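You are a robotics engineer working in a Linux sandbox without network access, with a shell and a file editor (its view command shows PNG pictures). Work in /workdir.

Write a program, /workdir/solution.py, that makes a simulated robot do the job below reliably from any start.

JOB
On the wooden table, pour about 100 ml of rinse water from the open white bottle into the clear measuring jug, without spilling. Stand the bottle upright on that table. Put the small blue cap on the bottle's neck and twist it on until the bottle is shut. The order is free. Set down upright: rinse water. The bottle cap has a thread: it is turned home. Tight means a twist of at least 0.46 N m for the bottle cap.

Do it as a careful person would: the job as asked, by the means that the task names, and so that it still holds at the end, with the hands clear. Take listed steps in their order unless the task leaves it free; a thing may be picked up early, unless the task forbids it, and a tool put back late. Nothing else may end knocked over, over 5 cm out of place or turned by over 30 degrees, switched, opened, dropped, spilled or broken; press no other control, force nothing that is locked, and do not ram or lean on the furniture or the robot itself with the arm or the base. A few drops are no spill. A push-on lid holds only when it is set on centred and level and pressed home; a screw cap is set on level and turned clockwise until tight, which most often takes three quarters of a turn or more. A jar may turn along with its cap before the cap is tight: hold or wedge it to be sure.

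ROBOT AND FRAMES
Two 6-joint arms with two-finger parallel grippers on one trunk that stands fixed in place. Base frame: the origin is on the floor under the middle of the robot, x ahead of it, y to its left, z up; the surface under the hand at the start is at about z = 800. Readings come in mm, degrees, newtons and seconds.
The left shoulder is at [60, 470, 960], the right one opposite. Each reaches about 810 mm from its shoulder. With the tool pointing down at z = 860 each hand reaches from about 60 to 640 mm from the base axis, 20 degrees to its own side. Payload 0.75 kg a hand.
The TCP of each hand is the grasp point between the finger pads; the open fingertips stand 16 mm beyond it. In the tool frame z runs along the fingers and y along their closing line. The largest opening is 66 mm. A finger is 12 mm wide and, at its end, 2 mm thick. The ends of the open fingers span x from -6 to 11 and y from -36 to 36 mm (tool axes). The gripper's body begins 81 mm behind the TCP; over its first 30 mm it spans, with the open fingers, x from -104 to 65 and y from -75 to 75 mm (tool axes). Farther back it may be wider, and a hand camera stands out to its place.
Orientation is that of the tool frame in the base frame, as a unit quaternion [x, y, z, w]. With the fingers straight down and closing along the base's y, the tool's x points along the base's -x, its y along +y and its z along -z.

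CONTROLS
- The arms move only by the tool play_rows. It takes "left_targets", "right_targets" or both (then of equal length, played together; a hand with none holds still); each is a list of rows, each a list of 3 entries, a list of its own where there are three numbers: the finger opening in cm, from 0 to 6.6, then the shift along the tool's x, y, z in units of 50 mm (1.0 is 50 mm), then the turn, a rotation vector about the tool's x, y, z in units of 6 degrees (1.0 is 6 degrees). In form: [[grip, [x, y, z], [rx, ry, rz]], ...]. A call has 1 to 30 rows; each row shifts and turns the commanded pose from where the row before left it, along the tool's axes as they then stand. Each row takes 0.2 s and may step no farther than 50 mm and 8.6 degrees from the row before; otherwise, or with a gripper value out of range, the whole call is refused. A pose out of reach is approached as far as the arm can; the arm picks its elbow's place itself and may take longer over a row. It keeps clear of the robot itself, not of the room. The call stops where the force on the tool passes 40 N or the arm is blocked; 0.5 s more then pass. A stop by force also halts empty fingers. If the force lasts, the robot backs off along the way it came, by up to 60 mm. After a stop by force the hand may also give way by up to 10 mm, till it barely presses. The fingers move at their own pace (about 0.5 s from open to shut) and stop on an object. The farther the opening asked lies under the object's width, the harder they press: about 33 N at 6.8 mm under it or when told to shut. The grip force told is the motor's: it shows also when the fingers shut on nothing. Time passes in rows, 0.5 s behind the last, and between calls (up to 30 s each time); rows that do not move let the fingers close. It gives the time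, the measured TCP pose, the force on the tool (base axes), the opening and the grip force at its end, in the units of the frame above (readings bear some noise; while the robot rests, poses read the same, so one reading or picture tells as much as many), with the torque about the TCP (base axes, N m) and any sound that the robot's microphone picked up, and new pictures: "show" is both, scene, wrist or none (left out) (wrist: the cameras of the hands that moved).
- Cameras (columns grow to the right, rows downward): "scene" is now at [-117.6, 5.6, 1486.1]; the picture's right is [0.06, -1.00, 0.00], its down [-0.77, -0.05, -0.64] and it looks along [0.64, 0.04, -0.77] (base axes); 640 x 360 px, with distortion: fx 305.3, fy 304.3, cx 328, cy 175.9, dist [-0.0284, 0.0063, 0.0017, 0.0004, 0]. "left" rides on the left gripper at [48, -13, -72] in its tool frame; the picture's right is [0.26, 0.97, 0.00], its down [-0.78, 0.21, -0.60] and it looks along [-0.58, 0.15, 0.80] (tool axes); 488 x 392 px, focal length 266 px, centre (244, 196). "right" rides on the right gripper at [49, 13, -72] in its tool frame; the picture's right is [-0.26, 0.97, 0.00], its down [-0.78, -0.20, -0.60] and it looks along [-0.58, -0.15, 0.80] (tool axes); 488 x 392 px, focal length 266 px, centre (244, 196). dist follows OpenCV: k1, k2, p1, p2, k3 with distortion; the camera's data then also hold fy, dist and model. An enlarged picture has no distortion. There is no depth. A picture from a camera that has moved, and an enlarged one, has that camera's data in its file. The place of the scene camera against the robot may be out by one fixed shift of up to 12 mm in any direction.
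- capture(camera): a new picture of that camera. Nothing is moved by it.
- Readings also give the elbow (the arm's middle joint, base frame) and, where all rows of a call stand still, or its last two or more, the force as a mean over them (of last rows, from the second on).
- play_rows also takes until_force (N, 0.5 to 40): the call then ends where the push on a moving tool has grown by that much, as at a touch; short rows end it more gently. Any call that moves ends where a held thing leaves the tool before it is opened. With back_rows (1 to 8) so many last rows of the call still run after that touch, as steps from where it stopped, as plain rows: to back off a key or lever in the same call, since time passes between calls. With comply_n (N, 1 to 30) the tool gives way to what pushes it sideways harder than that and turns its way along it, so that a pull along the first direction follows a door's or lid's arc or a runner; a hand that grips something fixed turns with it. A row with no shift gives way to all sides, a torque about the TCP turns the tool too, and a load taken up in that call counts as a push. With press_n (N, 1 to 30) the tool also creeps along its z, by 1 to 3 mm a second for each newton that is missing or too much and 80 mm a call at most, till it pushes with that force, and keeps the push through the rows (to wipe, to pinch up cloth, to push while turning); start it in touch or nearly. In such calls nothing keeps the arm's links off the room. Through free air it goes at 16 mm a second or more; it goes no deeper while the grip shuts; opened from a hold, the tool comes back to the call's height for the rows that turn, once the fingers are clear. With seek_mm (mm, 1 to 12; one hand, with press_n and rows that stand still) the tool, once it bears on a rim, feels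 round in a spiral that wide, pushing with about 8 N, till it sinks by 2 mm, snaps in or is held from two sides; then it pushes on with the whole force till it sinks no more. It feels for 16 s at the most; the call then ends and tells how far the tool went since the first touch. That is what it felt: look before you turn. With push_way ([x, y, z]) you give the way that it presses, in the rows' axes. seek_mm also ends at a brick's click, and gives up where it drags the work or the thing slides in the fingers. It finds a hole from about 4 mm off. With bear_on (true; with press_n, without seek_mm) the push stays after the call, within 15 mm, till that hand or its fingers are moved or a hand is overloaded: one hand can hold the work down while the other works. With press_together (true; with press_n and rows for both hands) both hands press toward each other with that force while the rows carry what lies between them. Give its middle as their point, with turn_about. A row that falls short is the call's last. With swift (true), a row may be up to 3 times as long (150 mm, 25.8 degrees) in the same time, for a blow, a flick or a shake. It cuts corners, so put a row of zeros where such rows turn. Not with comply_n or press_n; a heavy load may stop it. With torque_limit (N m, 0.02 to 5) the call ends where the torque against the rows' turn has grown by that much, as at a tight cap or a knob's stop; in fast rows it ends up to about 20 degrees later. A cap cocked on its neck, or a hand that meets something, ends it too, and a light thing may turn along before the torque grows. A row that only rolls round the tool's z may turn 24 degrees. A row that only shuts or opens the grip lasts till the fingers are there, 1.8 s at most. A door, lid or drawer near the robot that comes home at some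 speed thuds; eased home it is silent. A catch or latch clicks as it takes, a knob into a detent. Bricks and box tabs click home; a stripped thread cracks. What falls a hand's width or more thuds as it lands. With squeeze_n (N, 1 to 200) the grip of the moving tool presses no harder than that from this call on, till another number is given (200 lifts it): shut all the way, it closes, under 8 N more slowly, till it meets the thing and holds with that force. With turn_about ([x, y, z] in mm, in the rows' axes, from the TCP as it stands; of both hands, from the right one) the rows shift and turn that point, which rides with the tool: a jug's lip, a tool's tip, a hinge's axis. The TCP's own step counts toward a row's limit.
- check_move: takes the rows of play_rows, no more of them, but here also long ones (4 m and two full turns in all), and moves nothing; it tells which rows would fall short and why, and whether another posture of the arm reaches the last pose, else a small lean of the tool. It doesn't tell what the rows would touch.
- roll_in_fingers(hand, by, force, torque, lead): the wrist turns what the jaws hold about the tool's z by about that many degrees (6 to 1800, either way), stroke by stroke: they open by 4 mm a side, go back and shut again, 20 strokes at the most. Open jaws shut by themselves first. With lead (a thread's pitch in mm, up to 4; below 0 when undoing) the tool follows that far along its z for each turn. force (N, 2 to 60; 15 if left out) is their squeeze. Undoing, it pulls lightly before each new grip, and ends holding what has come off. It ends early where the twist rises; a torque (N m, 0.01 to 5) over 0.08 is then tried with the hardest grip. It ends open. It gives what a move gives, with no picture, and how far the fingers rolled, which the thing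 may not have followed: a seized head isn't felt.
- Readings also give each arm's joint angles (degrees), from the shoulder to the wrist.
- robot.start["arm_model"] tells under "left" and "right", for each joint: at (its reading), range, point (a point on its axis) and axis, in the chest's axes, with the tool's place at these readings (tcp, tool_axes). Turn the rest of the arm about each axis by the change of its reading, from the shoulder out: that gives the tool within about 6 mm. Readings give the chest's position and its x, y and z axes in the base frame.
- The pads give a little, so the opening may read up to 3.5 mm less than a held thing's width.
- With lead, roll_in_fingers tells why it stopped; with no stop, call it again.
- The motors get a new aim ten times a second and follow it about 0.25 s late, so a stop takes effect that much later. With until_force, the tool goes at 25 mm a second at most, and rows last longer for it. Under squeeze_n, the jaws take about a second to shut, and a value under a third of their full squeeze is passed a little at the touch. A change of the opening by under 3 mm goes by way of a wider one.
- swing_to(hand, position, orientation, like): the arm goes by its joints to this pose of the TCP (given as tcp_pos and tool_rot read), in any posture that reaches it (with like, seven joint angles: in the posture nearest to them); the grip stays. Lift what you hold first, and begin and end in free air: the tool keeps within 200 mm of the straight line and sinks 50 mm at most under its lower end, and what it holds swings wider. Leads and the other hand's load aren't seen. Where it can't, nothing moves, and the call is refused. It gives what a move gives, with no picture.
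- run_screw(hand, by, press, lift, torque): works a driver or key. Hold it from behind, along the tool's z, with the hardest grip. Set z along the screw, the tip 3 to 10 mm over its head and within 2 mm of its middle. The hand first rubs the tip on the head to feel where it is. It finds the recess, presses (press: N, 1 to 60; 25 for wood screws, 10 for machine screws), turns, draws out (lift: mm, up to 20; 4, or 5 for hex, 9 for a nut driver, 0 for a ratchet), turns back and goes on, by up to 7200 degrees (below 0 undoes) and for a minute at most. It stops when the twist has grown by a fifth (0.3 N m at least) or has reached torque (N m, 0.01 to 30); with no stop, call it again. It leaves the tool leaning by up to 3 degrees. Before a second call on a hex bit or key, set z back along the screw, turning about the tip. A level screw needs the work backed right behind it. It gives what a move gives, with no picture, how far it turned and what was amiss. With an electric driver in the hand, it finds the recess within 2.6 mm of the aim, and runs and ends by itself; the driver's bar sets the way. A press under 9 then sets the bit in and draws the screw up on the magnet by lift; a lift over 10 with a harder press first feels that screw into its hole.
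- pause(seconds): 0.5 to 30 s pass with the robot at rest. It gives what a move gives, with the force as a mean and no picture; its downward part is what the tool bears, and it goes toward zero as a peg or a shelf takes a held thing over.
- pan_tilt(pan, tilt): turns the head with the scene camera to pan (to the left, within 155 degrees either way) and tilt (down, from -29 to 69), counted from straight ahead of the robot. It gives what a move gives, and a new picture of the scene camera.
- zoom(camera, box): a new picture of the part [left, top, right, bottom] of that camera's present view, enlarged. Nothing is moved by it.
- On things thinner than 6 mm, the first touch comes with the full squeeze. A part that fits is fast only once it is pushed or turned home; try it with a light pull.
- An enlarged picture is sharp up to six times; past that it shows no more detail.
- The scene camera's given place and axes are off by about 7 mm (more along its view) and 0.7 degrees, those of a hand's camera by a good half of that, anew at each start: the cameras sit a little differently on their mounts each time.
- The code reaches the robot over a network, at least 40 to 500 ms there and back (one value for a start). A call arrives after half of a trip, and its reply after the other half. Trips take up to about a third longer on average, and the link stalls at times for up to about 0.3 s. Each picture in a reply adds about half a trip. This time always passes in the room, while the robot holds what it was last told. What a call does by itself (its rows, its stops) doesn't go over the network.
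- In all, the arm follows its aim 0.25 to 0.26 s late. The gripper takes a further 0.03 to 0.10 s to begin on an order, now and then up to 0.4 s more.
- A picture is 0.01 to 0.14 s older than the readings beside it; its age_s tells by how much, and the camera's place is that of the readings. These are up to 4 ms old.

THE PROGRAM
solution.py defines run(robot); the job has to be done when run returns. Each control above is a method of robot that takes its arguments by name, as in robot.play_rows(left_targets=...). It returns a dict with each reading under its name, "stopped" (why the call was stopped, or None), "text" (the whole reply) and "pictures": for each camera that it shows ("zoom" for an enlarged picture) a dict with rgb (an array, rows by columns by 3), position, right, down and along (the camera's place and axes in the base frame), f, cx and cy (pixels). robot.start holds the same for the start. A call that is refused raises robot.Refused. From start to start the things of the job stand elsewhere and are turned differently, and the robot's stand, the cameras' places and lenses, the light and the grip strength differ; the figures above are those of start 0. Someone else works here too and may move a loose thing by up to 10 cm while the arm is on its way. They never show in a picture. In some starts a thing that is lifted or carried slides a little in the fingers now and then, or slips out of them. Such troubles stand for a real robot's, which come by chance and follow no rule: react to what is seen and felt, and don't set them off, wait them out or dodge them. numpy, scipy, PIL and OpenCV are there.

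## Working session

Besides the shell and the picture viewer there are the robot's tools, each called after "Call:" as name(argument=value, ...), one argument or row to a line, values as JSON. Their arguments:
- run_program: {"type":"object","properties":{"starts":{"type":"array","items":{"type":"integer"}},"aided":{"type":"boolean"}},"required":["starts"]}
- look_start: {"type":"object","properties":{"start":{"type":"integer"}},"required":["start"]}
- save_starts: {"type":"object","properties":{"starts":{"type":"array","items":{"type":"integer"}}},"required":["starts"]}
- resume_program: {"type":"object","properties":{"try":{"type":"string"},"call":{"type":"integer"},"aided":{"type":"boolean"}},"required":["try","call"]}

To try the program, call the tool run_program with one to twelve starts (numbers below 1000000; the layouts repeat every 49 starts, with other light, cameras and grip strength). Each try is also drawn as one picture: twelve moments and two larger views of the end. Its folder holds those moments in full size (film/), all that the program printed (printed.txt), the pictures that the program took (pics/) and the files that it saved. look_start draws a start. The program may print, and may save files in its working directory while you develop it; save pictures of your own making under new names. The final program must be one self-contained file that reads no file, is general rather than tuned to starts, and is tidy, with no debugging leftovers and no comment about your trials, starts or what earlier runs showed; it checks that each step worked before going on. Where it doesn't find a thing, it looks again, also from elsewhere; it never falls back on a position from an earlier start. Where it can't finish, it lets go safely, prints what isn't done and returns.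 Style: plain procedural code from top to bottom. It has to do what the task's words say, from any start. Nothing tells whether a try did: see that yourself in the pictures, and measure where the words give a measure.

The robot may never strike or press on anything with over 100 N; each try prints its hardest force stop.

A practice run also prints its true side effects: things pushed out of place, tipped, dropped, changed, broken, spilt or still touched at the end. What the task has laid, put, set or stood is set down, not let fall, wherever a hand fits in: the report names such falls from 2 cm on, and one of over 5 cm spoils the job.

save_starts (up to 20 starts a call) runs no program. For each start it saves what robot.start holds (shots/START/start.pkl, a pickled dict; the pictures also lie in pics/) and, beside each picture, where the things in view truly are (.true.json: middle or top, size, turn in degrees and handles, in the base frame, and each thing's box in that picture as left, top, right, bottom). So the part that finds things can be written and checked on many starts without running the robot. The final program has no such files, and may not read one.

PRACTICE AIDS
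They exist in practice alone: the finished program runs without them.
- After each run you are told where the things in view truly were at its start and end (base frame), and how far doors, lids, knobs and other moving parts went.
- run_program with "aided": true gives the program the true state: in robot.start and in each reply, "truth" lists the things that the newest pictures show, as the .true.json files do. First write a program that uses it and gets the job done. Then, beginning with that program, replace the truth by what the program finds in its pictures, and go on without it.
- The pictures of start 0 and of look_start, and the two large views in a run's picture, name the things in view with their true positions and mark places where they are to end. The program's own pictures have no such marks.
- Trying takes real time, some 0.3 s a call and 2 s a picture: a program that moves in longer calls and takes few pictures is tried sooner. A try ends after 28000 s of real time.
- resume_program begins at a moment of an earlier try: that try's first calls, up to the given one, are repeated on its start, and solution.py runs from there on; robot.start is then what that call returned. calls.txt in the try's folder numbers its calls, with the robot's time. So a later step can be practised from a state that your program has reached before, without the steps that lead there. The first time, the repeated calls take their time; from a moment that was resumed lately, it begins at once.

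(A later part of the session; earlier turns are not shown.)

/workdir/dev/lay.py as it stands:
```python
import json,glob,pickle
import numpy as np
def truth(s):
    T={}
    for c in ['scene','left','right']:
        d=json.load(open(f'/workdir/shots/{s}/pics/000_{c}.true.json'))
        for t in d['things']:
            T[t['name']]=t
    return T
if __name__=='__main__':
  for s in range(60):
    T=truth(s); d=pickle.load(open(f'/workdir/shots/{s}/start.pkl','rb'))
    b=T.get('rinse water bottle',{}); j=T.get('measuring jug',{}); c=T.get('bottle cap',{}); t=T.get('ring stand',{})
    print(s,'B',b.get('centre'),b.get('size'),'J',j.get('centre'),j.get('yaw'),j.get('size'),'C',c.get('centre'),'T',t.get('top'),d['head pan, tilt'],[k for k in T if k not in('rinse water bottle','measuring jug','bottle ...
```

```bash
cd /workdir/dev; cat p1*.py p4*.py
```

```text
"""Pour about 100 ml from the bottle into the jug, stand the bottle up and screw its cap on.

Lengths are in mm and angles in degrees, in the robot's base frame unless said otherwise.
"""
from functools import partial
from types import SimpleNamespace

import cv2
import numpy as np
from scipy.optimize import least_squares
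from scipy.spatial import cKDTree
from scipy.spatial.transform import Rotation

X, Y, Z = np.eye(3)
HANDS = ("left", "right")
TABLE = 800.0


class GiveUp(Exception):
    """A step has failed for good."""


class Dropped(Exception):
    """What a hand held has slipped out of it."""


# ---------------------------------------------------------------- arm geometry

SIDE = {"left": -1.0, "right": 1.0}
SHOULDER = {"left": np.array([60.0, 470, 960]), "right": np.array([60.0, -470, 960])}
UPPER_ARM = np.array([60.0, 0, 300])
FOREARM, WRIST_TO_TCP = 300.0, 199.7
JOINT_RANGE = np.array([[-175, 175], [-104, 70], [2, 178], [-175, 175], [-105, 126], [-175, 175]])


def unit(v):
    return v / np.linalg.norm(v, axis=-1, keepdims=True)


def turn(vector):
    """Rotation matrix of a rotation vector."""
    return cv2.Rodrigues(np.radians(np.asarray(vector, float)))[0]


def turn_of(matrix):
    """Rotation vector of a rotation matrix."""
    return np.degrees(Rotation.from_matrix(matrix).as_rotvec())


def heading(vector):
    return np.degrees(np.arctan2(vector[1], vector[0]))


def toward(yaw):
    return turn(Z * yaw)[:, 0]


def from_side(yaw, pitch=0.0):
    """Tool pointing along a heading, its camera on top, and pitched down."""
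    return turn(Z * yaw) @ turn(Y * (90 + pitch)) @ turn(Z * 180)


def from_above(yaw, lean=0.0):
    """Tool pointing down, and leaning so that its fingers reach out along a heading and its camera sinks."""
    return turn(Z * yaw) @ turn(Y * (180 - lean))


def chain(hand, q):
    """TCP, tool axes, elbow and wrist at the six joint angles q."""
    side = SIDE[hand]
    axes = turn(Z * side * q[0]) @ turn(Y * q[1])
    elbow = SHOULDER[hand] + axes @ UPPER_ARM
    axes = axes @ turn(Y * q[2])
    wrist = elbow + axes[:, 2] * FOREARM
    axes = axes @ turn(Z * side * q[3]) @ turn(Y * q[4]) @ turn(Z * side * q[5])
    return wrist + axes[:, 2] * WRIST_TO_TCP, axes, elbow, wrist


def forward(hand, q):
    return chain(hand, q)[:2]


def posture(hand, tcp, axes):
    """The joint angles, elbow up and wrist unflipped, that give a tool pose; None if it is out of reach."""
    side, upper = SIDE[hand], np.linalg.norm(UPPER_ARM)
    wrist = tcp - axes[:, 2] * WRIST_TO_TCP - SHOULDER[hand]
    reach = np.linalg.norm(wrist)
    if not 50 < reach < upper + FOREARM - 1:
        return None
    rise = np.arcsin(wrist[2] / reach)
    upper_rise = rise + np.arccos((upper ** 2 + reach ** 2 - FOREARM ** 2) / (2 * upper * reach))
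    fore_rise = rise - np.arccos((FOREARM ** 2 + reach ** 2 - upper ** 2) / (2 * FOREARM * reach))
    lift = 90 - np.degrees(upper_rise + np.arctan2(UPPER_ARM[0], UPPER_ARM[2]))
    bend = 90 - np.degrees(fore_rise) - lift
    rest = (turn(Z * heading(wrist)) @ turn(Y * (lift + bend))).T @ axes
    return np.array([side * heading(wrist), lift, bend, side * heading(rest[:, 2]),
                     np.degrees(np.arccos(np.clip(rest[2, 2], -1, 1))), side * heading(rest[2] * [-1, 1, 1])])


def jacobian(hand, q, point):
    """Shift (mm) and turn (degrees) of a point of the tool per degree of each joint."""
    tcp, axes = forward(hand, q)
    columns = []
    for step in np.eye(6) * 0.01:
        tcp1, axes1 = forward(hand, q + step)
        columns.append(np.r_[tcp1 - tcp + (axes1 - axes) @ point, turn_of(axes1 @ axes.T)] / 0.01)
    return np.array(columns).T


def eased(steps):
    """Fractions from 0 to 1 that start and end softly, none of them over 1 / steps apart."""
    count = int(np.ceil(steps)) + (2 if steps > 2 else 0)
    speed = np.minimum(1.0, 0.5 * np.minimum(np.arange(count) + 1, count - np.arange(count)))
    return np.cumsum(speed) / speed.sum()


def line_path(hand, q, poses, mm=25.0, degrees=6.0):
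    """Joint angles along straight moves from q through tool poses; None if the arm cannot follow them."""
    path = [q]
    for tcp, axes in poses:
        if path[-1] is None:
            return None
        tcp0, axes0 = forward(hand, path[-1])
        spin = turn_of(axes0.T @ axes)
        for t in eased(max(np.linalg.norm(tcp - tcp0) / mm, np.linalg.norm(spin) / degrees, 1)):
            q = posture(hand, tcp0 + (tcp - tcp0) * t, axes0 @ turn(spin * t))
            if q is None or np.abs(q - path[-1]).max() > 30 + degrees:
                return None
            path.append(q)
    return path


def joint_path(hand, q0, q1, mm=35.0, degrees=7.0):
    """Joint angles along a move that is straight in joint space."""
    poses = [forward(hand, q0 + (q1 - q0) * t) for t in np.linspace(0, 1, 13)]
    steps = max(max(np.linalg.norm(b[0] - a[0]) / mm, np.linalg.norm(turn_of(a[1].T @ b[1])) / degrees)
                for a, b in zip(poses, poses[1:])) * 12
    return [q0] + [q0 + (q1 - q0) * t for t in eased(max(steps, np.abs(q1 - q0).max() / 10, 1))]


# ---------------------------------------------------------------- moving the arms

# A joint stays put while its aim lies within this many degrees of the point of balance.
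STICKING = np.array([0.10, 1.0, 0.28, 0.12, 0.2, 0.2])
MOST_SAG = np.array([1.0, 3.5, 2.0, 2.5, 2.5, 3.0])


def read_joints(reply, hand):
    return np.delete(np.array(reply[hand + "_joint angles"], float), 2)


def read_pose(reply, hand):
    return np.array(reply[hand + "_tcp_pos"], float), Rotation.from_quat(reply[hand + "_tool_rot"]).as_matrix()


def new_arm(reply, hand):
    """What is kept of an arm: its calibration, its aim, where its joints sit in their friction and what it holds.

    `mouth` is that of a held bottle and `cap` the open side of a held cap, both in the tool frame;
    `table` is the table's height as this arm measures it.
    """
    tcp, axes = read_pose(reply, hand)
    camera = reply["pictures"][hand]
    eye_axes = np.array([camera["right"], camera["down"], camera["along"]]).T
    return SimpleNamespace(offsets=np.zeros(6), eye=axes.T @ (camera["position"] - tcp),
                           eye_axes=turn(turn_of(axes.T @ eye_axes)), aim=(tcp, axes),
                           sag=np.zeros(6), slack=np.zeros(6), grip=6.6, mouth=None, cap=None, table=TABLE)


def joints(job, hand):
    """True joint angles."""
    return read_joints(job.now, hand) + job.arms[hand].offsets


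def true_pose(hand, read_q, read_tcp, offsets):
    """True tool pose; the TCP's reading is finer than those of the joints."""
    tcp, axes = forward(hand, read_q + offsets)
    return tcp + read_tcp - forward(hand, read_q)[0], axes


def tool_pose(job, hand):
    return true_pose(hand, read_joints(job.now, hand), read_pose(job.now, hand)[0], job.arms[hand].offsets)


def opening(job, hand):
    return job.now[hand + "_opening"]


def check_holds(job):
    for hand, arm in job.arms.items():
        if (arm.mouth is not None or arm.cap is not None) and opening(job, hand) < 24:
            arm.mouth = arm.cap = None
            raise Dropped


def wait(job, seconds):
    job.now = job.robot.pause(seconds=seconds)
    check_holds(job)


def play(job, hand, aims, rest=1, **options):
    """Lead the arm's aim through joint angles. Returns why the robot stopped early, or None."""
    arm = job.arms[hand]
    rows = []
    for q in aims:
        tcp, axes = forward(hand, q)
        spin = turn_of(arm.aim[1].T @ axes)
        shift = tcp - arm.aim[0]
        parts = int(max(np.linalg.norm(shift) / 48, np.linalg.norm(spin) / 8.4)) + 1
        for part in range(parts):
            step = (arm.aim[1] @ turn(spin * part / parts)).T @ shift / parts
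            rows.append([arm.grip, (step / 50).tolist(), (spin / parts / 6).tolist()])
        arm.aim = (tcp, axes)
    rows += [[arm.grip, [0, 0, 0], [0, 0, 0]]] * rest
    for first in range(0, len(rows), 30):
        job.now = job.robot.play_rows(**{hand + "_targets": rows[first:first + 30]}, **options)
        if job.now["stopped"]:
            log('STOPPED', hand, job.now["stopped"][:90], job.now["clock"], job.now[hand + '_contact_force'], read_joints(job.now, hand))
            arm.aim, arm.slack = read_pose(job.now, hand), np.zeros(6)
        check_holds(job)
        if job.now["stopped"]:
            return job.now["stopped"]
    return None


def follow(job, hand, path, slack=None, free=True, **options):
    """Move along true joint angles, leading each joint by its sag and friction.

    `slack` sets the friction lead outright; a move that is not `free` may end in contact.
    """
    arm = job.arms[hand]
    aims = []
    for before, q in zip(path, path[1:]):
        arm.slack = np.clip(arm.slack + 8 * (q - before) / STICKING, -1, 1) if slack is None else slack
        aims.append(q - arm.offsets + arm.sag + arm.slack * STICKING)
    stopped = play(job, hand, aims, **options)
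    if free and not stopped:
        lag = aims[-1] - read_joints(job.now, hand) - arm.slack * STICKING
        arm.sag = np.clip(lag, -MOST_SAG, MOST_SAG)
    return stopped


def pose_error(job, hand, goal, axes, point):
    tcp, now_axes = tool_pose(job, hand)
    return np.r_[goal - tcp - now_axes @ point, turn_of(axes @ now_axes.T)]


def nudge(job, hand, error, point, fine=False, **options):
    """One small move against a pose error. A fine one leaves the elbow, which is erratic, at rest."""
    q = joints(job, hand)
    weights = np.array([1, 1, 1] + [0.7 if fine else 3.0] * 3)
    matrix = jacobian(hand, q, point) * weights[:, None]
    damping = np.diag([0.3, 0.3, 100.0 if fine else 0.5, 0.3, 0.3, 0.3])
    step = np.linalg.lstsq(np.vstack([matrix, damping]), np.r_[error * weights, np.zeros(6)], rcond=None)[0]
    step[np.linalg.norm(matrix, axis=0) * np.abs(step) < 0.2] = 0
    return follow(job, hand, [q, q + step], slack=np.sign(step), **options)


def settle(job, hand, goal, axes, within=1.5, point=np.zeros(3), tries=8):
    """Creep until a point of the tool is at the goal, or until the arm is stopped."""
    for _ in range(tries):
        error = pose_error(job, hand, goal, axes, point)
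        gap, angle = np.linalg.norm(error[:3]), np.linalg.norm(error[3:])
        if gap < within and angle < 1.2:
            break
        if nudge(job, hand, error, point, fine=gap < 3 and angle < 1.0 and axes[2, 2] < -0.9):
            break
    log('  settled', hand, _, pose_error(job, hand, goal, axes, point).round(1), job.arms[hand].sag.round(2))


def roll(job, hand, degrees, pace=8.0):
    """Roll the tool about its axis, clockwise as seen from behind, leaving the other joints' aims as they are."""
    aim = posture(hand, *job.arms[hand].aim)
    steps = eased(max(abs(degrees) / pace, 1))
    play(job, hand, [aim + np.r_[np.zeros(5), SIDE[hand] * degrees * step] for step in steps], rest=2)


def set_grip(job, hand, width, squeeze=200):
    job.arms[hand].grip = width / 10
    play(job, hand, [], rest=4, squeeze_n=squeeze)


def relax(job, hand):
    """Bring the aim back to where the arm is, so that it no longer presses on anything."""
    q = joints(job, hand)
    follow(job, hand, [q, q], slack=np.zeros(6), free=False)


# ---------------------------------------------------------------- room to move

# Balls (x, y, z, radius) that wrap the gripper, in the tool frame; a finger's y counts from its pad.
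FINGER_BALLS = np.array([[2, 1, 9, 8], [2, 5, -12, 11], [0, 11, -38, 17], [0, 17, -64, 24]], float)
HAND_BALLS = np.array([[0, -49, -102, 31], [0, 0, -102, 31], [0, 49, -102, 31], [42, 0, -88, 28],
                       [-45, 0, -105, 30], [-76, 0, -110, 35], [0, 0, -150, 42], [0, 0, -200, 45]], float)
CARRIED_BOTTLE = circles([(36, -188), (36, -150), (36, -110), (36, -64), (16, -24), (16, 0)], 10)
# Upright cylinders (radius, height) that wrap each thing, the jug whichever way its handle points.
WRAPS = {"jug": [(99, 134), (82, 145)], "bottle": [(37, 140), (20, 196)], "cap": [(20, 25)]}
# What a hand has to stay clear of on its way: all that stands on the table, the trunk and the mast of the head.
ROOF = [(800, 0, 620, TABLE + BOTTLE_HEIGHT + 12), (60, 0, 300, 980), (-170, 0, 180, 1600)]
PARKED = np.array([0.0, -12, 80, 0, 100, 0])
WIDE_OPEN = 66.0


def other(hand):
    return HANDS[hand == "left"]


def distance(a, b):
    return np.linalg.norm(a[:2] - b[:2])


def arm_balls(hand, q, width=WIDE_OPEN):
    tcp, axes, elbow, wrist = chain(hand, q)
    finger = FINGER_BALLS + [0, width / 2, 0, 0]
    tool = np.vstack([finger, finger * [1, -1, 1, 1], HAND_BALLS])
    links = [np.r_[wrist + (elbow - wrist) * t, 42] for t in (0.2, 0.4, 0.6, 0.8, 1)]
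    upper_arm = turn(Z * SIDE[hand] * q[0]) @ turn(Y * q[1])[:, 2] * UPPER_ARM[2]
    links += [np.r_[SHOULDER[hand] + upper_arm * t, 40] for t in (0.25, 0.5, 0.75, 1)]
    return np.vstack([np.c_[tcp + tool[:, :3] @ axes.T, tool[:, 3]], links])


def other_balls(job, hand):
    return arm_balls(other(hand), joints(job, other(hand)))


def carried_balls(hand, q, mouth):
    """Points on a bottle that is held from the side, its mouth at a given place in the tool frame."""
    tcp, axes = forward(hand, q)
    return np.c_[tcp + (mouth + CARRIED_BOTTLE @ from_side(0)) @ axes.T, np.ones(len(CARRIED_BOTTLE))]


def posts_but(places, left_out):
    """Upright cylinders (x, y, radius, top) round all things but one."""
    return [(*place[:2], radius, TABLE + height)
            for thing, place in places.items() if thing != left_out for radius, height in WRAPS[thing]]


def gap_to_posts(balls, posts):
    gap = np.inf
    for x, y, radius, top in posts:
        beside, above = np.hypot(balls[:, 0] - x, balls[:, 1] - y) - radius, balls[:, 2] - top
        outside = np.hypot(np.maximum(beside, 0), np.maximum(above, 0)) + np.minimum(np.maximum(beside, above), 0)
        gap = min(gap, (outside - balls[:, 3]).min())
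    return gap


def gap_between(balls, others):
    return (np.linalg.norm(balls[:, None, :3] - others[None, :, :3], axis=2) - balls[:, 3:] - others[:, 3]).min()


def gap_to_sides(balls):
    """There may be walls close beside the robot, so the arms stay within its width."""
    return (600 - np.abs(balls[:, 1]) - balls[:, 3]).min()


def coarse_path(hand, poses):
    return line_path(hand, posture(hand, *poses[0]), poses[1:], 70, 18)


def ease(job, hand, poses, posts, mouth=None, beside=None):
    """How easy a move through poses is: 0 at a tight gap, a joint limit, full stretch or a straight wrist, 1 at best.

    `mouth` is that of a held bottle; `beside` wraps the other arm, which counts as parked if it is left out.
    """
    path = coarse_path(hand, poses)
    if path is None or path[0] is None:
        return -1.0
    path = np.array(path)
    read = path - job.arms[hand].offsets
    scores = [1.0, (min((read - JOINT_RANGE[:, 0]).min(), (JOINT_RANGE[:, 1] - read).min()) - 5) / 20,
              (path[:, 4].min() - 14) / 25, (path[:, 2].min() - 30) / 25]
    if min(scores) > 0:
        balls = np.vstack([arm_balls(hand, q, WIDE_OPEN if mouth is None else 32) for q in path])
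        beside = arm_balls(other(hand), PARKED) if beside is None else beside
        scores += [(gap_to_posts(balls, posts) - 8) / 12, (gap_between(balls, beside) - 15) / 30,
                   gap_to_sides(balls) / 20]
        if mouth is not None:
            scores.append((gap_to_posts(np.vstack([carried_balls(hand, q, mouth) for q in path]), posts) - 4) / 12)
    return min(scores)


def on_table(job, place, margin):
    return cv2.pointPolygonTest(job.table[:, :2].astype(np.float32), (float(place[0]), float(place[1])), True) > margin


def glide(job, hand, poses, mm=25.0, degrees=6.0, **options):
    """Move in straight lines through tool poses, by so many mm and degrees a row. Returns whether it was stopped."""
    path = line_path(hand, joints(job, hand), poses, mm, degrees)
    if path is None:
        raise GiveUp(f"the {hand} arm could not reach where it had to go")
    return follow(job, hand, path, **options) is not None


def high_path(job, hand, goal):
    """Joint angles that lead to a posture, above everything that stands on the table."""
    start, lifted = joints(job, hand), np.array([0, -18.0, 0, 0, 0, 0])
    routes = [[], [(start + goal) / 2 + lifted], [start + lifted, goal + lifted], [PARKED],
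              [start + lifted, PARKED, goal + lifted]]
    paths = []
    for route in routes:
        path = [start]
        for q in route + [goal]:
            path += joint_path(hand, path[-1], q)[1:]
        balls = np.vstack([arm_balls(hand, q) for q in path[2:-2] + [goal]])
        room = min(gap_to_posts(balls, ROOF), gap_between(balls, other_balls(job, hand)) - 20, gap_to_sides(balls) + 10)
        paths.append((min(room, 10) - len(route), path))
        if room > 10:
            break
    log('  travel', hand, goal.round(), [round(p[0]) for p in paths])
    return max(paths, key=lambda pair: pair[0])[1]


def travel(job, hand, goal):
    """Swing by the joints to a posture. One stop may be the joints' friction; a second one ends the job."""
    if all(follow(job, hand, high_path(job, hand, goal)) for _ in range(2)):
        raise GiveUp(f"the {hand} arm was blocked")


def park(job, hands=HANDS):
    """Get hands out of the way. Stops and pushes change the robot's aim unseen, so it is set outright there."""
    for hand in hands:
        if np.abs(joints(job, hand) - PARKED).max() > 10:
            travel(job, hand, PARKED)
            arm = job.arms[hand]
            arm.aim, arm.sag = forward(hand, PARKED - arm.offsets), np.zeros(6)
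            job.now = job.robot.swing_to(hand=hand, position=arm.aim[0].tolist(),
                                         orientation=Rotation.from_matrix(arm.aim[1]).as_quat().tolist(),
                                         like=np.array(job.now[hand + "_joint angles"]).tolist())
            wait(job, 0.5)
```

```bash
cd /workdir/dev; cat p6*.py; cat mock.py; cat x_log.py; cat mock2.py
```

```text
# ---------------------------------------------------------------- finding the things

# The height and the radius of the ball that a close look at each thing takes in.
CLOSE_LOOKS = {"bottle": (135, 75), "jug": (5, 65), "cap": (8, 40)}
MOVED = 17.0


def confirm(job, camera, thing, place):
    """Take a close look for a thing at a place, and note where exactly it stands if it is there.

    Less of it has to show if that is just where it last stood.
    """
    height, radius = CLOSE_LOOKS[thing]
    lens = lens_of(job, camera)
    if not in_picture(lens, project(lens, place + Z * height), 15):
        return False
    view = look_at(job, camera, place + Z * height, radius)
    share, found = fit_thing(view, thing, place, bool(job.shots))
    keep('confirm', thing, camera, view, place, found, share)
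    log('  confirm', thing, camera, round(share, 2), found.round(1))
    if share >= GOOD_FIT:
        job.places[thing] = found
    return share >= GOOD_FIT or share > 0.4 and thing in job.places and distance(found, job.places[thing]) < 2.5


def search(job, camera, thing, view):
    guesses = jug_guesses(view) if thing == "jug" else blue_guesses(view, thing)
    guesses = [place for place in guesses if on_table(job, place, 5)][:6]
    fits = sorted((fit_thing(view, thing, place, bool(job.shots)) for place in guesses), key=lambda fit: -fit[0])
    return any(confirm(job, camera, thing, place) for share, place in fits if share > 0.4)


def lookouts(job, hand, target):
    """High postures, clear of the other arm, in which a hand's camera sees a point over its fingers."""
    postures = []
    for reach, slope in ((450, 50), (550, 38), (600, 52), (700, 29), (750, 42)):
        for yaw in heading(target - SHOULDER[hand]) + np.array([0, 40, -40, 20, -20, 60, -60]):
            axes = from_side(yaw, slope - 14)
            tcp = target - from_side(yaw, slope)[:, 2] * reach - axes @ job.arms[hand].eye
            if ease(job, hand, [(tcp, axes)], ROOF, beside=other_balls(job, hand)) > 0.3:
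                postures.append(posture(hand, tcp, axes))
    return postures


def locate(job, thing):
    """Without moving, look for a thing where it last stood and then all over the table. Returns whether it shows."""
    last = job.places.get(thing)
    return (last is not None and any(confirm(job, camera, thing, last) for camera in ("scene", *HANDS))
            or any(search(job, "scene", thing, view) for view in table_tiles(job)))


def look_around(job, target, sees):
    """Turn the hands' cameras to a point from one side after another until sees(camera) holds, which is returned."""
    for hand in HANDS:
        for q in lookouts(job, hand, target)[:5]:
            travel(job, hand, q)
            if sees(hand):
                park(job, [hand])
                return True
        park(job, [hand])
    return False


def find(job, *things):
    """Get the empty hands out of the way, and find where things stand."""
    park(job)
    for thing in things:
        if not (locate(job, thing) or look_around(job, job.places.get(thing, near_table(job)),
                                                  lambda hand: search(job, hand, thing, look(job, hand)))):
            raise GiveUp(f"the {thing} was not found standing on the table")


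def has_moved(job, thing):
    """Whether a thing shows at another place than where it last stood."""
    before = job.places[thing]
    return locate(job, thing) and distance(job.places[thing], before) > MOVED


def sight(job, hand, thing, guess, depth_spread):
    """The bottle's mouth or the cap's open side, as a hand's camera shows it near a guess; None if it is not there."""
    edges_of, middle = {"bottle": (ring_edges, -12), "cap": (cap_edges, 8)}[thing]
    view = look_at(job, hand, guess + Z * middle, 42)
    pose, share = fit_outline(view, edges_of, [*guess, 0, 0], [20, 20, depth_spread, 0.1, 0.1], (9, 4, 1.5, 0.7))
    log('  sight', thing, hand, round(share, 2), pose[:3].round(1), (pose[:3] - guess).round(1))
    keep('sight', thing, hand, view, guess, pose, share)
    return pose[:3] if share > 0.5 and np.linalg.norm(pose[:3] - guess) < 15 else None


def clear_view(lens, jug, balls):
    """How well a camera sees the water in the jug past balls: 0 where they begin to hide it, 1 at best."""
    ray, rays = jug - lens.position, balls[:, :3] - lens.position
    reach, reaches = np.linalg.norm(ray), np.linalg.norm(rays, axis=1)
    apart = np.arccos(np.clip(unit(rays) @ unit(ray), -1, 1)) - np.arcsin(np.minimum(balls[:, 3] / reaches, 1))
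    pixels_per_mm = 6 * lens.focal[0] / reach * distance(jug, lens.position) / reach
    return min((apart.min() * reach - 45) / 40, pixels_per_mm / 1.3, 2 * in_picture(lens, project(lens, jug), 45) - 1)


def watchers(job, free):
    """The cameras that could watch the jug, each with the posture of the free arm and the parts of it in the way."""
    parked, arm = arm_balls(free, PARKED), job.arms[free]
    options = [SimpleNamespace(camera="scene", q=PARKED, balls=parked, in_way=parked, lens=lens_of(job, "scene"))]
    for q in lookouts(job, free, job.places["jug"]):
        balls, (tcp, axes) = arm_balls(free, q), forward(free, q)
        options.append(SimpleNamespace(camera=free, q=q, balls=balls, in_way=balls[:2 * len(FINGER_BALLS)],
                                       lens=placed(job.lenses[free], tcp + axes @ arm.eye, axes @ arm.eye_axes)))
    return options
"""Kinematic dry run: exact arms, perception by truth, random disturbances."""
from v import *
import t9, v, io, contextlib
G=v.__dict__
class World:
    def __init__(s,n,trouble):
        s.rng=np.random.default_rng(n); j=t9.mkjob(n); s.table=j.table; s.trouble=trouble
        s.pose={k:[p.copy()+(Z*188 if k=='bottle' else 0),np.eye(3)] for k,p in j.places.items()}
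        s.start=pickle.load(open(f'/workdir/shots/{n}/start.pkl','rb'))
        s.q={h:read_joints(s.start,h) for h in HANDS}; s.aim={h:read_pose(s.start,h) for h in HANDS}
        s.open={h:66. for h in HANDS}; s.held={h:None for h in HANDS}; s.t=0; s.ml=0; s.turned=0; s.calls=0; s.notes=[]; s.moved=False; s.mingap=(99,''); s.Refused=OverflowError
    def reply(s):
        r=dict(clock=s.t,stopped=None,text='')
        for h in HANDS:
            p,R=forward(h,s.q[h]); r[h+'_tcp_pos']=p; r[h+'_tool_rot']=Rotation.from_matrix(R).as_quat(); r[h+'_joint angles']=np.insert(s.q[h],2,0); r[h+'_opening']=s.open[h]; r[h+'_grasp_force']=0
            r[h+'_ft_torque']=-R[:,2]*max(0,s.turned-240)*0.031; r[h+'_contact_force']=np.zeros(3)
        s.calls+=1
        return r
    def play_rows(s,left_targets=None,right_targets=None,**k):
        for h,rows in (('left',left_targets),('right',right_targets)):
            if rows is None: continue
            assert 1<=len(rows)<=30
            for g,d,w in rows:
                d=np.array(d)*50; w=np.array(w)*6; assert np.linalg.norm(d)<=50 and np.linalg.norm(w)<=8.6 and 0<=g<=6.6
                p,R=s.aim[h]; s.aim[h]=p+R@d,R@turn(w); p,R=s.aim[h]; p=p.copy(); s.t+=.2
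                q=posture(h,p,R)
                if q is None: s.notes.append('unreachable '+h); continue
                p,R=forward(h,np.clip(s.q[h],q-STICKING*1.1,q+STICKING*1.1))
                if s.held[h]:
                    name,lp,lR=s.held[h]; z=(p+R@lp)[2]
                    floor=988 if name=='bottle' else (978 if distance(p+R@lp,s.pose['bottle'][0])<4 else 800)
                    if z<floor: p[2]+=floor-z
                q=posture(h,p,R)
                if q is None: s.notes.append('unreachable '+h); continue
                if np.any(q<JOINT_RANGE[:,0]) or np.any(q>JOINT_RANGE[:,1]): s.notes.append('limit %s %s'%(h,q.round()))
                if np.abs(q-s.q[h]).max()>40: s.notes.append('jump %s %s'%(h,(q-s.q[h]).round()))
                s.q[h]=q
                if g*10<s.open[h]-1 and not s.held[h]:
                    s.open[h]=g*10
                    for name,(op,oR) in s.pose.items():
                        l=R.T@(op-p)
                        if name=='bottle' and distance(op,p)<5 and 0<op[2]-p[2]<50: s.open[h]=30.3 if op[2]-p[2]<25 else 56; s.held[h]=[name,l,R.T@oR]
                        if name=='cap' and distance(op,p)<12 and 5<p[2]-op[2]<28: s.open[h]=36.2; s.held[h]=[name,l,R.T@oR]
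                elif g*10>s.open[h]:
                    s.open[h]=g*10; s.held[h]=None
                if s.held[h] and s.open[h]<50:
                    name,lp,lR=s.held[h]
                    high=(p+R@lp)[2]>(1000 if name=='bottle' else 820) and not(name=='cap' and distance(p,s.pose['bottle'][0])<30 and p[2]<1010)
                    if high and s.trouble==2 and s.rng.random()<.01: s.held[h][1]=lp=lp-lR[:,2]*s.rng.uniform(5,10); s.notes.append('slide '+name)
                    s.pose[name]=[p+R@lp,R@lR]
                    if high and s.trouble==3 and not s.moved and s.rng.random()<.03 and (R@lR)[2,2]>.99:
                        s.moved=True; s.held[h]=None; s.open[h]=0; s.pose[name][0][2]=988 if name=='bottle' else 800; s.notes.append('drop '+name)
                    if name=='cap' and abs(s.pose[name][0][2]-978)<1: s.turned+=w[2]
                    if name=='bottle': 
                        tilt=np.degrees(np.arccos(min(1,s.pose[name][1][2,2]))); s.ml=max(s.ml,(tilt-78.3)*19)
                if s.trouble==1 and not s.moved:
                    name=['bottle','jug','cap'][s.seed%3]
                    if np.linalg.norm(p-s.pose[name][0])<(170 if name!='jug' else 300) and not any(x and x[0]==name for x in s.held.values()):
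                        for _ in range(100):
                            new=s.pose[name][0]+toward(s.rng.uniform(0,360))*s.rng.uniform(40,100)
                            if cv2.pointPolygonTest(s.table[:,:2].astype(np.float32),tuple(new[:2]),True)>50 and all(distance(new,o[0])>(140 if 'jug' in (k,name) else 70) for k,o in s.pose.items() if k!=name): break
                        s.pose[name][0]=new; s.moved=True; s.notes.append('moved %s %s'%(name,new.round()))
                balls=arm_balls(h,q,s.open[h])
                s.mingap=min(s.mingap,(gap_between(balls,arm_balls(other(h),s.q[other(h)],s.open[other(h)])),'arms'),(gap_to_posts(balls,posts_but({'jug':s.pose['jug'][0]},'')),'jug'))
                if distance(p,s.pose['bottle'][0])>30 and not (s.held[h] and s.held[h][0]=='bottle'): s.mingap=min(s.mingap,(gap_to_posts(balls,posts_but({'bottle':s.pose['bottle'][0]},'')),'bottle'))
        s.t+=.7
        return s.reply()
    def swing_to(s,hand,position,orientation,like): s.aim[hand]=np.array(position),Rotation.from_quat(orientation).as_matrix(); return s.reply()
    def pause(s,seconds): s.t+=seconds; return s.reply()
def patch(w):
    def calibrate(job):
        p=w.start['pictures']['scene']; job.scene_pose=np.array(p['position']),picture_axes(p); job.table=w.table
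    def confirm(job,camera,thing,place):
        ok=distance(place,w.pose[thing][0])<14
        if ok: job.places[thing]=np.r_[w.pose[thing][0][:2],800.]
        return ok
    def search(job,camera,thing,view): return confirm(job,camera,thing,w.pose[thing][0])
    def sight(job,hand,thing,guess,d):
        return w.pose[thing][0].copy() if np.linalg.norm(guess-w.pose[thing][0])<15 else None
    def look_at(*a): return None
    def lies_open_side_up(view,cap): return False
    def slide_in_fingers(job,hand):
        arm=job.arms[hand]; arm.mouth=w.held[hand][1] if w.held[hand] else -3*X
        return HELD_MOUTH[0]-arm.mouth[0]
    def cap_in_fingers(job,hand):
        if not w.held[hand]: return None,None
        job.arms[hand].cap=w.held[hand][1]; return np.r_[w.pose['cap'][0],0,0],None
    def cap_over_neck(job,hand,mouth): return None if cap_in_fingers(job,hand)[0] is None else w.pose['bottle'][0].copy()
    def measure_shot(job,camera): job.shots[-1].ml=w.ml; return True
    def cap_is_on(job): return True
    def table_tiles(job): return [None]
    def look(job,name): return None
    def checkpoint(job,name): pass
    G.update({k:f for k,f in locals().items() if k!='w'})
trouble=int(sys.argv[1])
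for n in map(int,sys.argv[2:]):
    try: w=World(n,trouble)
    except KeyError: continue
    w.seed=n; patch(w); t0=time.process_time(); out=io.StringIO()
    try:
        with contextlib.redirect_stdout(out): G['main'](w)
    except Exception: print(out.getvalue()[-1500:]); traceback.print_exc()
    open(f'/tmp/mock{n}.txt','w').write(out.getvalue()); L=out.getvalue().split('\n')
    print(n,L[-2][:60],'| t',round(w.t),'calls',w.calls,'cpu',round(time.process_time()-t0),'gap',round(w.mingap[0]),w.mingap[1],'grips',sum(l.startswith('gripped') for l in L),sum(l.startswith('cap gripped') for l in L),w.notes[:5],flush=True)


import pickle, re, time, traceback
np.set_printoptions(suppress=True, linewidth=220, legacy='1.25')
KEPT=[]; CALLS=[0]
LOGF=[None]
def log(*a): print(*a, flush=True, file=LOGF[0])
def slim(o):
    if isinstance(o,SimpleNamespace) and hasattr(o,'rgb'): return dict(view=1,jpg=cv2.imencode('.png',o.rgb)[1],position=o.position,axes=o.axes,f=o.focal[0],fy=o.focal[1],cx=o.centre[0],cy=o.centre[1],dist=o.dist)
    return o
def keep(*a): KEPT.append(tuple(slim(o) for o in a))
def checkpoint(job,name):
    log('CHECKPOINT',name,'call',CALLS[0],'clock',job.now['clock'],'cpu',round(time.process_time()),'wall',round(time.time()-T0))
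    pickle.dump({k:v for k,v in vars(job).items() if k not in('robot','now')},open(name+'.pkl','wb'))
class Counting:
    def __init__(s,r): s.r=r; s.start=r.start; s.Refused=r.Refused; s.press=None
    def __getattr__(s,n):
        def f(**k):
            CALLS[0]+=1
            r=getattr(s.r,n)(**k)
            if r.get('sound'): log('SOUND',r['sound'],r.get('clock'))
            for l in r.get('text','').split('\n'):
                if n in('play_rows','pause','swing_to') and l and not re.match(r'(left|right)(_| joints)|clock|chest|head pan|hardest press|stopped',l): log('TEXT',n,l[:250],r.get('clock'))
            p=[l for l in r.get('text','').split('\n') if l.startswith('hardest press')]
            if p and p!=s.press: s.press=p; log('PRESS',p,r.get('clock'),CALLS[0],r.get('left_joint angles'),r.get('right_joint angles'))
            return r
        return f
def restore(robot,path):
    job=SimpleNamespace(**pickle.load(open(path,'rb'))); job.robot=robot; job.now=robot.start
    return job
T0=time.time()
main=run
def run(robot):
    if 'truth' not in robot.start: globals().pop('experiment',None)
    if 'experiment' not in globals(): LOGF[0]=open('log.txt','w')
    try: (globals().get('experiment') or main)(Counting(robot))
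    except Exception: print(traceback.format_exc())
    print('cpu',round(time.process_time()),'wall',round(time.time()-T0),'calls',CALLS[0])
    pickle.dump(KEPT,open('log.pkl','wb'))
"""Capping only, with the cap dropped near the bottle's capping place."""
import sys; args=sys.argv[1:]; sys.argv=['x','0']
exec(open('mock.py').read())
for n in map(int,args):
    try: w=World(n,0)
    except KeyError: continue
    w.seed=n; patch(w); t0=time.process_time(); out=io.StringIO()
    job=new_job(w); G['calibrate'](job); msg='ok'
    try:
        with contextlib.redirect_stdout(out):
            fetch_cap(job); improve_place(job,lambda place: plan_capping(job,place).ease); park(job)
            while True:
                new=w.pose['bottle'][0]*[1,1,0]+Z*800+toward(w.rng.uniform(0,360))*w.rng.uniform(60,200)
                if on_table(job,new,25) and distance(new,w.pose['jug'][0])>75: break
            b=w.pose['bottle'][0].round(); w.pose['cap']=[new,np.eye(3)]; t1=w.t
            shut_bottle(job)
    except GiveUp as e: msg=str(e)
    except Exception: msg='CRASH'; traceback.print_exc()
    open(f'/tmp/mock{n}.txt','w').write(out.getvalue()); L=out.getvalue().split('\n')
    print(n,msg[:30],'bottle',b[:2],'cap',new[:2].round(),'jug',w.pose['jug'][0][:2].round(),'| t',round(w.t-t1),'cpu',round(time.process_time()-t0),'gap',round(w.mingap[0]),w.mingap[1],'grips',sum(l.startswith('gripped') for l in L),sum(l.startswith('cap gripped') for l in L),w.notes[:3],flush=True)
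```

```bash
cd /workdir/dev; diff old/c11/p7_plan.py p7_plan.py; diff old/c11/p9_cap.py p9_cap.py | head -150
```

```text
7c7,9
< CAP_GRIP, OVER_NECK = 19.5, 250.0
---
> CAP_GRIP, OVER_NECK = 18.5, 250.0
> # How far the tool can lean either way with its fingers at the table.
> LEAN_BACK, LEAN_FORTH = -38.0, 50.0
27,29c29,30
<     """Tool poses that come down on the cap, the tool leaning away from the arm's shoulder."""
<     outward = toward(heading(place - SHOULDER[hand]))
<     axes = turn(np.cross(outward, Z) * lean) @ from_above(yaw)
---
>     """Tool poses that come down on the cap."""
>     outward, axes = toward(heading(place - SHOULDER[hand])), from_above(yaw, lean)
158a160,199
> 
> 
> def cap_merit(job, hand, place):
>     """How well a place suits the cap: a hand has to grip it from above, on its own side and out of the other's way."""
>     return min((-SIDE[hand] * place[1] - 110) / 100, easiest(cap_grips(job, hand, {"cap": place})).ease)
> 
> 
> def tipping_pose(place, yaw, lean, height, middle=Z * 9):
>     """The tool pose that holds the cap's middle, given in the tool frame, so far above a place."""
>     return place + Z * height - from_above(yaw, lean) @ middle, from_above(yaw, lean)
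> 
> 
> def tipping_grip(job, hand, place):
>     """The easiest grip of the cap at a place from which the hand can tip it onto its edge."""
>     posts = posts_but(job.places, "cap")
>     return easiest(SimpleNamespace(hand=hand, yaw=yaw, lean=LEAN_BACK, ease=ease(
>         job, hand, top_approach(hand, place, yaw, LEAN_BACK) + [tipping_pose(place, yaw, LEAN_FORTH, 19)], posts))
>         for yaw in range(0, 360, 15))
> 
> 
> def any_cap_grip(job, hand, places):
>     return easiest(grip for lean in (0, 15, 28) for grip in cap_grips(job, hand, places, lean))
> 
> 
> def by_room(job):
>     """The hands, the one that is farther from the jug first."""
>     return sorted(HANDS, key=lambda hand: -distance(SHOULDER[hand], job.places["jug"]))
> 
> 
> def plan_cap_move(job, merit):
>     """A grip of the cap, and poses that carry it low over the table to a place with merit; None if there are none."""
>     start, posts = job.places["cap"], posts_but(job.places, "cap")
>     for hand in by_room(job):
>         grip = any_cap_grip(job, hand, job.places)
>         for place in free_places(job, "cap", start) if grip.ease > 0 else []:
>             way = [(stop + Z * 45, from_above(grip.yaw, grip.lean)) for stop in (start, place)]
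>             if (ease(job, hand, way, posts) > 0 and merit(hand, place) > 0.8
>                     and easiest(cap_grips(job, hand, {**job.places, "cap": place})).ease > 0.8):
>                 return grip, way
>     return None
30a31,37
> def grips_cap(job, hand):
>     """Shut the fingers. Returns whether they have met the cap."""
>     set_grip(job, hand, 0)
>     log('cap gripped', opening(job, hand), job.now['clock'])
>     return 34 < opening(job, hand) < 39
> 
> 
45a53,54
>     job.cap_upturned = lies_open_side_up(look_at(job, hand, cap + Z * 8, 42), cap)
>     log('upturned', job.cap_upturned)
47,49c56
<     set_grip(job, hand, 0)
<     log('cap gripped', opening(job, hand), job.now['clock'])
<     if not 34 < opening(job, hand) < 39:
---
>     if np.linalg.norm(tool_pose(job, hand)[0] - (at + cap - planned)) > 4 or not grips_cap(job, hand):
90a98,136
> def turn_cap_over(job, grip):
>     """Stand a cap that lies open side up on its edge, take a new grip of it, and tip it on over."""
>     hand, arm = grip.hand, job.arms[grip.hand]
>     log('turn over', grip, job.now['clock'])
>     if not close_on_cap(job, grip):
>         return
>     pose = partial(tipping_pose, np.r_[job.places["cap"][:2], arm.table], grip.yaw)
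>     middle, arm.cap = arm.cap + from_above(grip.yaw, LEAN_BACK)[2] * 8, None
>     if job.cap_upturned:
>         glide(job, hand, [pose(LEAN_BACK, 35, middle), pose(LEAN_FORTH, 35, middle)], mm=10)
>         settle(job, hand, *pose(LEAN_FORTH, 26, middle), tries=4)
>         glide(job, hand, [pose(LEAN_FORTH, 16, middle)], mm=3, free=False)
>         log('  on edge', pose_error(job, hand, *pose(LEAN_FORTH, 19, middle), np.zeros(3)).round(1), opening(job, hand)); keep('flip', look(job, hand))
>         set_grip(job, hand, 46)
>         glide(job, hand, [pose(LEAN_FORTH, 21), pose(LEAN_BACK, 19)], mm=5, degrees=4)
>         settle(job, hand, *pose(LEAN_BACK, 19))
>         keep('flip', look(job, hand))
>         if grips_cap(job, hand):
>             log('  regripped', opening(job, hand))
>             glide(job, hand, [pose(LEAN_BACK, 30), pose(LEAN_BACK + 70, 30)], mm=10)
>             glide(job, hand, [pose(LEAN_BACK + 70, 12)], mm=3, free=False)
>             log('  tipped', pose_error(job, hand, *pose(LEAN_BACK + 70, 14), np.zeros(3)).round(1), opening(job, hand)); keep('flip', look(job, hand))
>         job.cap_upturned = False
>     rise_clear(job, hand)
> 
> 
> def move_cap(job, merit):
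>     """Carry the cap to a place that has merit for a hand. Returns whether there was a way to try."""
>     plan = plan_cap_move(job, merit)
>     log('fetch', plan and (plan[0], plan[1][1][0]))
>     if plan is not None and close_on_cap(job, plan[0]):
>         grip, way = plan
>         glide(job, grip.hand, way, mm=15)
>         job.places["cap"] = np.r_[way[1][0][:2], TABLE]
>         cap_in_fingers(job, grip.hand)
>         lay_cap(job, grip.hand)
>     return plan is not None
> 
> 
92,93c138,139
<     """Find all three things, and bring the cap nearer if no hand can grip it from straight above."""
<     for _ in range(8):
---
>     """Find all three things, and bring the cap to where a hand can pick it up, with its open side down."""
>     for _ in range(10):
95,96c141,148
<         start = job.places["cap"]
<         if easiest(grip for hand in HANDS for grip in cap_grips(job, hand, {"cap": start})).ease > 0.15:
---
>         place = job.places["cap"]
>         if job.cap_upturned:
>             grip = easiest(tipping_grip(job, hand, place) for hand in HANDS)
>             if grip.ease > 0.15:
>                 turn_cap_over(job, grip)
>             elif not move_cap(job, lambda hand, place: tipping_grip(job, hand, place).ease):
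>                 raise GiveUp("the cap lies open side up, and there is no room to turn it over")
>         elif any(cap_merit(job, hand, place) > 0.15 for hand in HANDS) or not move_cap(job, partial(cap_merit, job)):
98,113c150,160
<         grip = easiest(grip for hand in HANDS for lean in (15, 28) for grip in cap_grips(job, hand, job.places, lean))
<         if grip.ease <= 0:
<             break
<         hand, axes = grip.hand, top_approach(grip.hand, start, grip.yaw, grip.lean)[0][1]
<         ways = ([(start + Z * 45, axes), (place + Z * 45, axes)] for place in free_places(job, "cap", start)
<                 if easiest(cap_grips(job, hand, {**job.places, "cap": place})).ease > 0.8)
<         way = next((way for way in ways if ease(job, hand, way, posts_but(job.places, "cap")) > 0), None)
<         log('fetch', grip, way and way[1][0])
<         if way is None:
<             break
<         if close_on_cap(job, grip):
<             glide(job, hand, way, mm=15)
<             job.places["cap"] = np.r_[way[1][0][:2], TABLE]
<             cap_in_fingers(job, hand)
<             lay_cap(job, hand)
<     raise GiveUp("the cap is out of reach")
---
>     raise GiveUp("the cap could not be laid ready")
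> 
> 
> def clear_cap_away(job):
>     """Carry a cap that lies where the bottle is needed far out to the side, moving the bottle off it first."""
>     for _ in range(4):
>         if improve_place(job, lambda place: any_cap_grip(job, by_room(job)[0], {**job.places, "bottle": place}).ease):
>             find(job, "bottle", "cap")
>         elif move_cap(job, lambda hand, place: -SIDE[hand] * place[1] / 390):
>             return
>     raise GiveUp("the hands cannot get at both the cap and the bottle")
216c263
<     if cap_in_fingers(job, hand)[0] is not None and arm.cap[2] < CAP_GRIP + 4:
---
>     if not job.cap_upturned and cap_in_fingers(job, hand)[0] is not None and arm.cap[2] < CAP_GRIP + 4:
260d306
<         holder = other(plan.grip.hand)
262c308,310
<         if hold_bottle(job, holder, plan.hold.yaw):
---
>         if plan.ease <= 0:
>             clear_cap_away(job)
>         elif hold_bottle(job, other(plan.grip.hand), plan.hold.yaw):
265c313
<             release(job, holder)
---
>             release(job, other(plan.grip.hand))
277c325
<     return SimpleNamespace(robot=robot, now=start, scene_error=np.zeros(6), places={}, shots=[],
---
>     return SimpleNamespace(robot=robot, now=start, scene_error=np.zeros(6), places={}, shots=[], cap_upturned=False,
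```

```bash
cd /workdir/dev; cat v.py | head -40; cat t9.py | head -40; grep -n -E "fetch|move |cap plan" ../runs/066_start18/printed.txt | cut -c1-330 | head -20
```

```text
import pickle,json,sys,time,glob,os
import numpy as np
for _f in sorted(glob.glob('/workdir/dev/p[0-9]_*.py'))+['/workdir/dev/x_log.py']: exec(compile(open(_f).read(),_f,'exec'))
def V(p):
    if 'jpg' in p: p['rgb']=cv2.imdecode(p['jpg'],-1)
    return make_view(p,np.array(p['position']),p['axes'] if 'axes' in p else picture_axes(p))
def kept(run):
    if not run.startswith('/'): run=sorted(glob.glob('/workdir/runs/%s*'%run))[0]
    return [tuple(V(o) if isinstance(o,dict) and o.get('view') else o for o in k) for k in pickle.load(open(run+'/log.pkl','rb'))]
def dots(im,view,P,col=(0,255,0),s=1,rad=1):
    for u in project(view,P).reshape(-1,2):
        if np.abs(u).max()<5000: cv2.circle(im,(int((u[0]*s-.5)*16),int((u[1]*s-.5)*16)),int(rad*16),col,-1,cv2.LINE_AA,4)
def big(view,s=2): return cv2.resize(view.rgb,None,fx=s,fy=s,interpolation=cv2.INTER_CUBIC)
def save(ims,name='/workdir/dev/m.png',cols=3):
    w=max(i.shape[1] for i in ims);h=max(i.shape[0] for i in ims);rows=(len(ims)+cols-1)//cols
    W=np.zeros((h*rows,w*min(cols,len(ims)),3),np.uint8)
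    for k,i in enumerate(ims): W[k//cols*h:k//cols*h+i.shape[0],k%cols*w:k%cols*w+i.shape[1]]=i if i.ndim==3 else i[...,None]
    cv2.imwrite(name,W[:,:,::-1])
from v import *
from lay import truth
import pickle
def mkjob(s):
    T=truth(s); d=pickle.load(open(f'/workdir/shots/{s}/start.pkl','rb')); p=d['pictures']['scene']
    t=np.array(T['ring stand']['top'][:2])
    job=new_job(SimpleNamespace(start=d)); job.scene_pose=(np.array(p['position']),picture_axes(p)); job.now={**d,**{h+'_joint angles':np.insert(PARKED,2,0) for h in HANDS}}
    job.table=np.array([np.r_[t+np.array(c)*[650,440],800] for c in ((-1,-1),(1,-1),(1,1),(-1,1))])
    job.places=dict(jug=np.r_[T['measuring jug']['centre'][:2],800.]-12.5*toward(T['measuring jug']['yaw']),bottle=np.r_[T['rinse water bottle']['centre'][:2],800.],cap=np.r_[t+[-430,130],800.])
    return job
def f(g):
    if isinstance(g,SimpleNamespace): return '('+' '.join(f'{k[0:2]}={f(v)}' for k,v in vars(g).items())+')'
    if isinstance(g,str): return g[0]
    if isinstance(g,np.ndarray): return '%d,%d'%tuple(g[:2])
    return '%.2g'%g if abs(g)<1.01 else '%d'%g
if __name__=='__main__':
  for s in map(int,sys.argv[1:]) if len(sys.argv)>1 else range(49):
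    try: job=mkjob(s)
    except KeyError as e: print(s,'missing',e); continue
    t0=time.process_time(); out=[]
    for n in range(3):
        ways={hand:pours(job,hand) for hand in HANDS}
        def plan_from(place):
            return easiest(best_carry(job, hand, side_grips(job, hand, place), ways[hand]) for hand in HANDS if ways[hand])
        plan=plan_from(job.places['bottle']); top=easiest(w for h in HANDS for w in ways[h])
        if plan.ease>0.3*top.ease: break
        mv = plan_move(job, {hand: side_grips(job, hand, job.places["bottle"]) for hand in HANDS}, lambda place: plan_from(place).ease/top.ease)
        out.append('MOVE %.2f'%mv.ease+(' %s %s'%(mv.hand[0],f(mv.end.place)) if mv.ease else ''))
        if mv.ease<=0: break
        job.places['bottle']=mv.end.place
    if plan.ease<=0: print(s,out,'FAIL',f(top)); continue
    out.append('pour %.2f/%.2f %s grip %.2f str %.2f/%.2f'%(plan.ease,top.ease,plan.hand[0],plan.grip.ease,strength(plan.hand,*carry_pose(plan.grip.place,plan.grip.yaw,0)),min(strength(plan.hand,*p) for p in pour_poses(job.places['jug'],plan.end,POUR_WAY))))
    job.places['bottle']=plan.end.place
    mv=plan_move(job,{plan.hand:[SimpleNamespace(ease=1,place=plan.end.place,yaw=plan.end.yaw)]},lambda place: plan_capping(job,place).ease)
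    out.append('stand %.2f %s'%(mv.ease,f(mv.end.place) if mv.ease else ''))
    if mv.ease>0: job.places['bottle']=mv.end.place
    c=plan_capping(job,job.places['bottle'])
    out.append('cap %.2f %s reach %s'%(c.ease,c.grip.hand[0] if c.ease else '-',[f(easiest(cap_grips(job,h,{'cap':job.places['cap']})).ease) for h in HANDS]))
    print(s,' | '.join(out),'cpu',round(time.process_time()-t0),flush=True)
```

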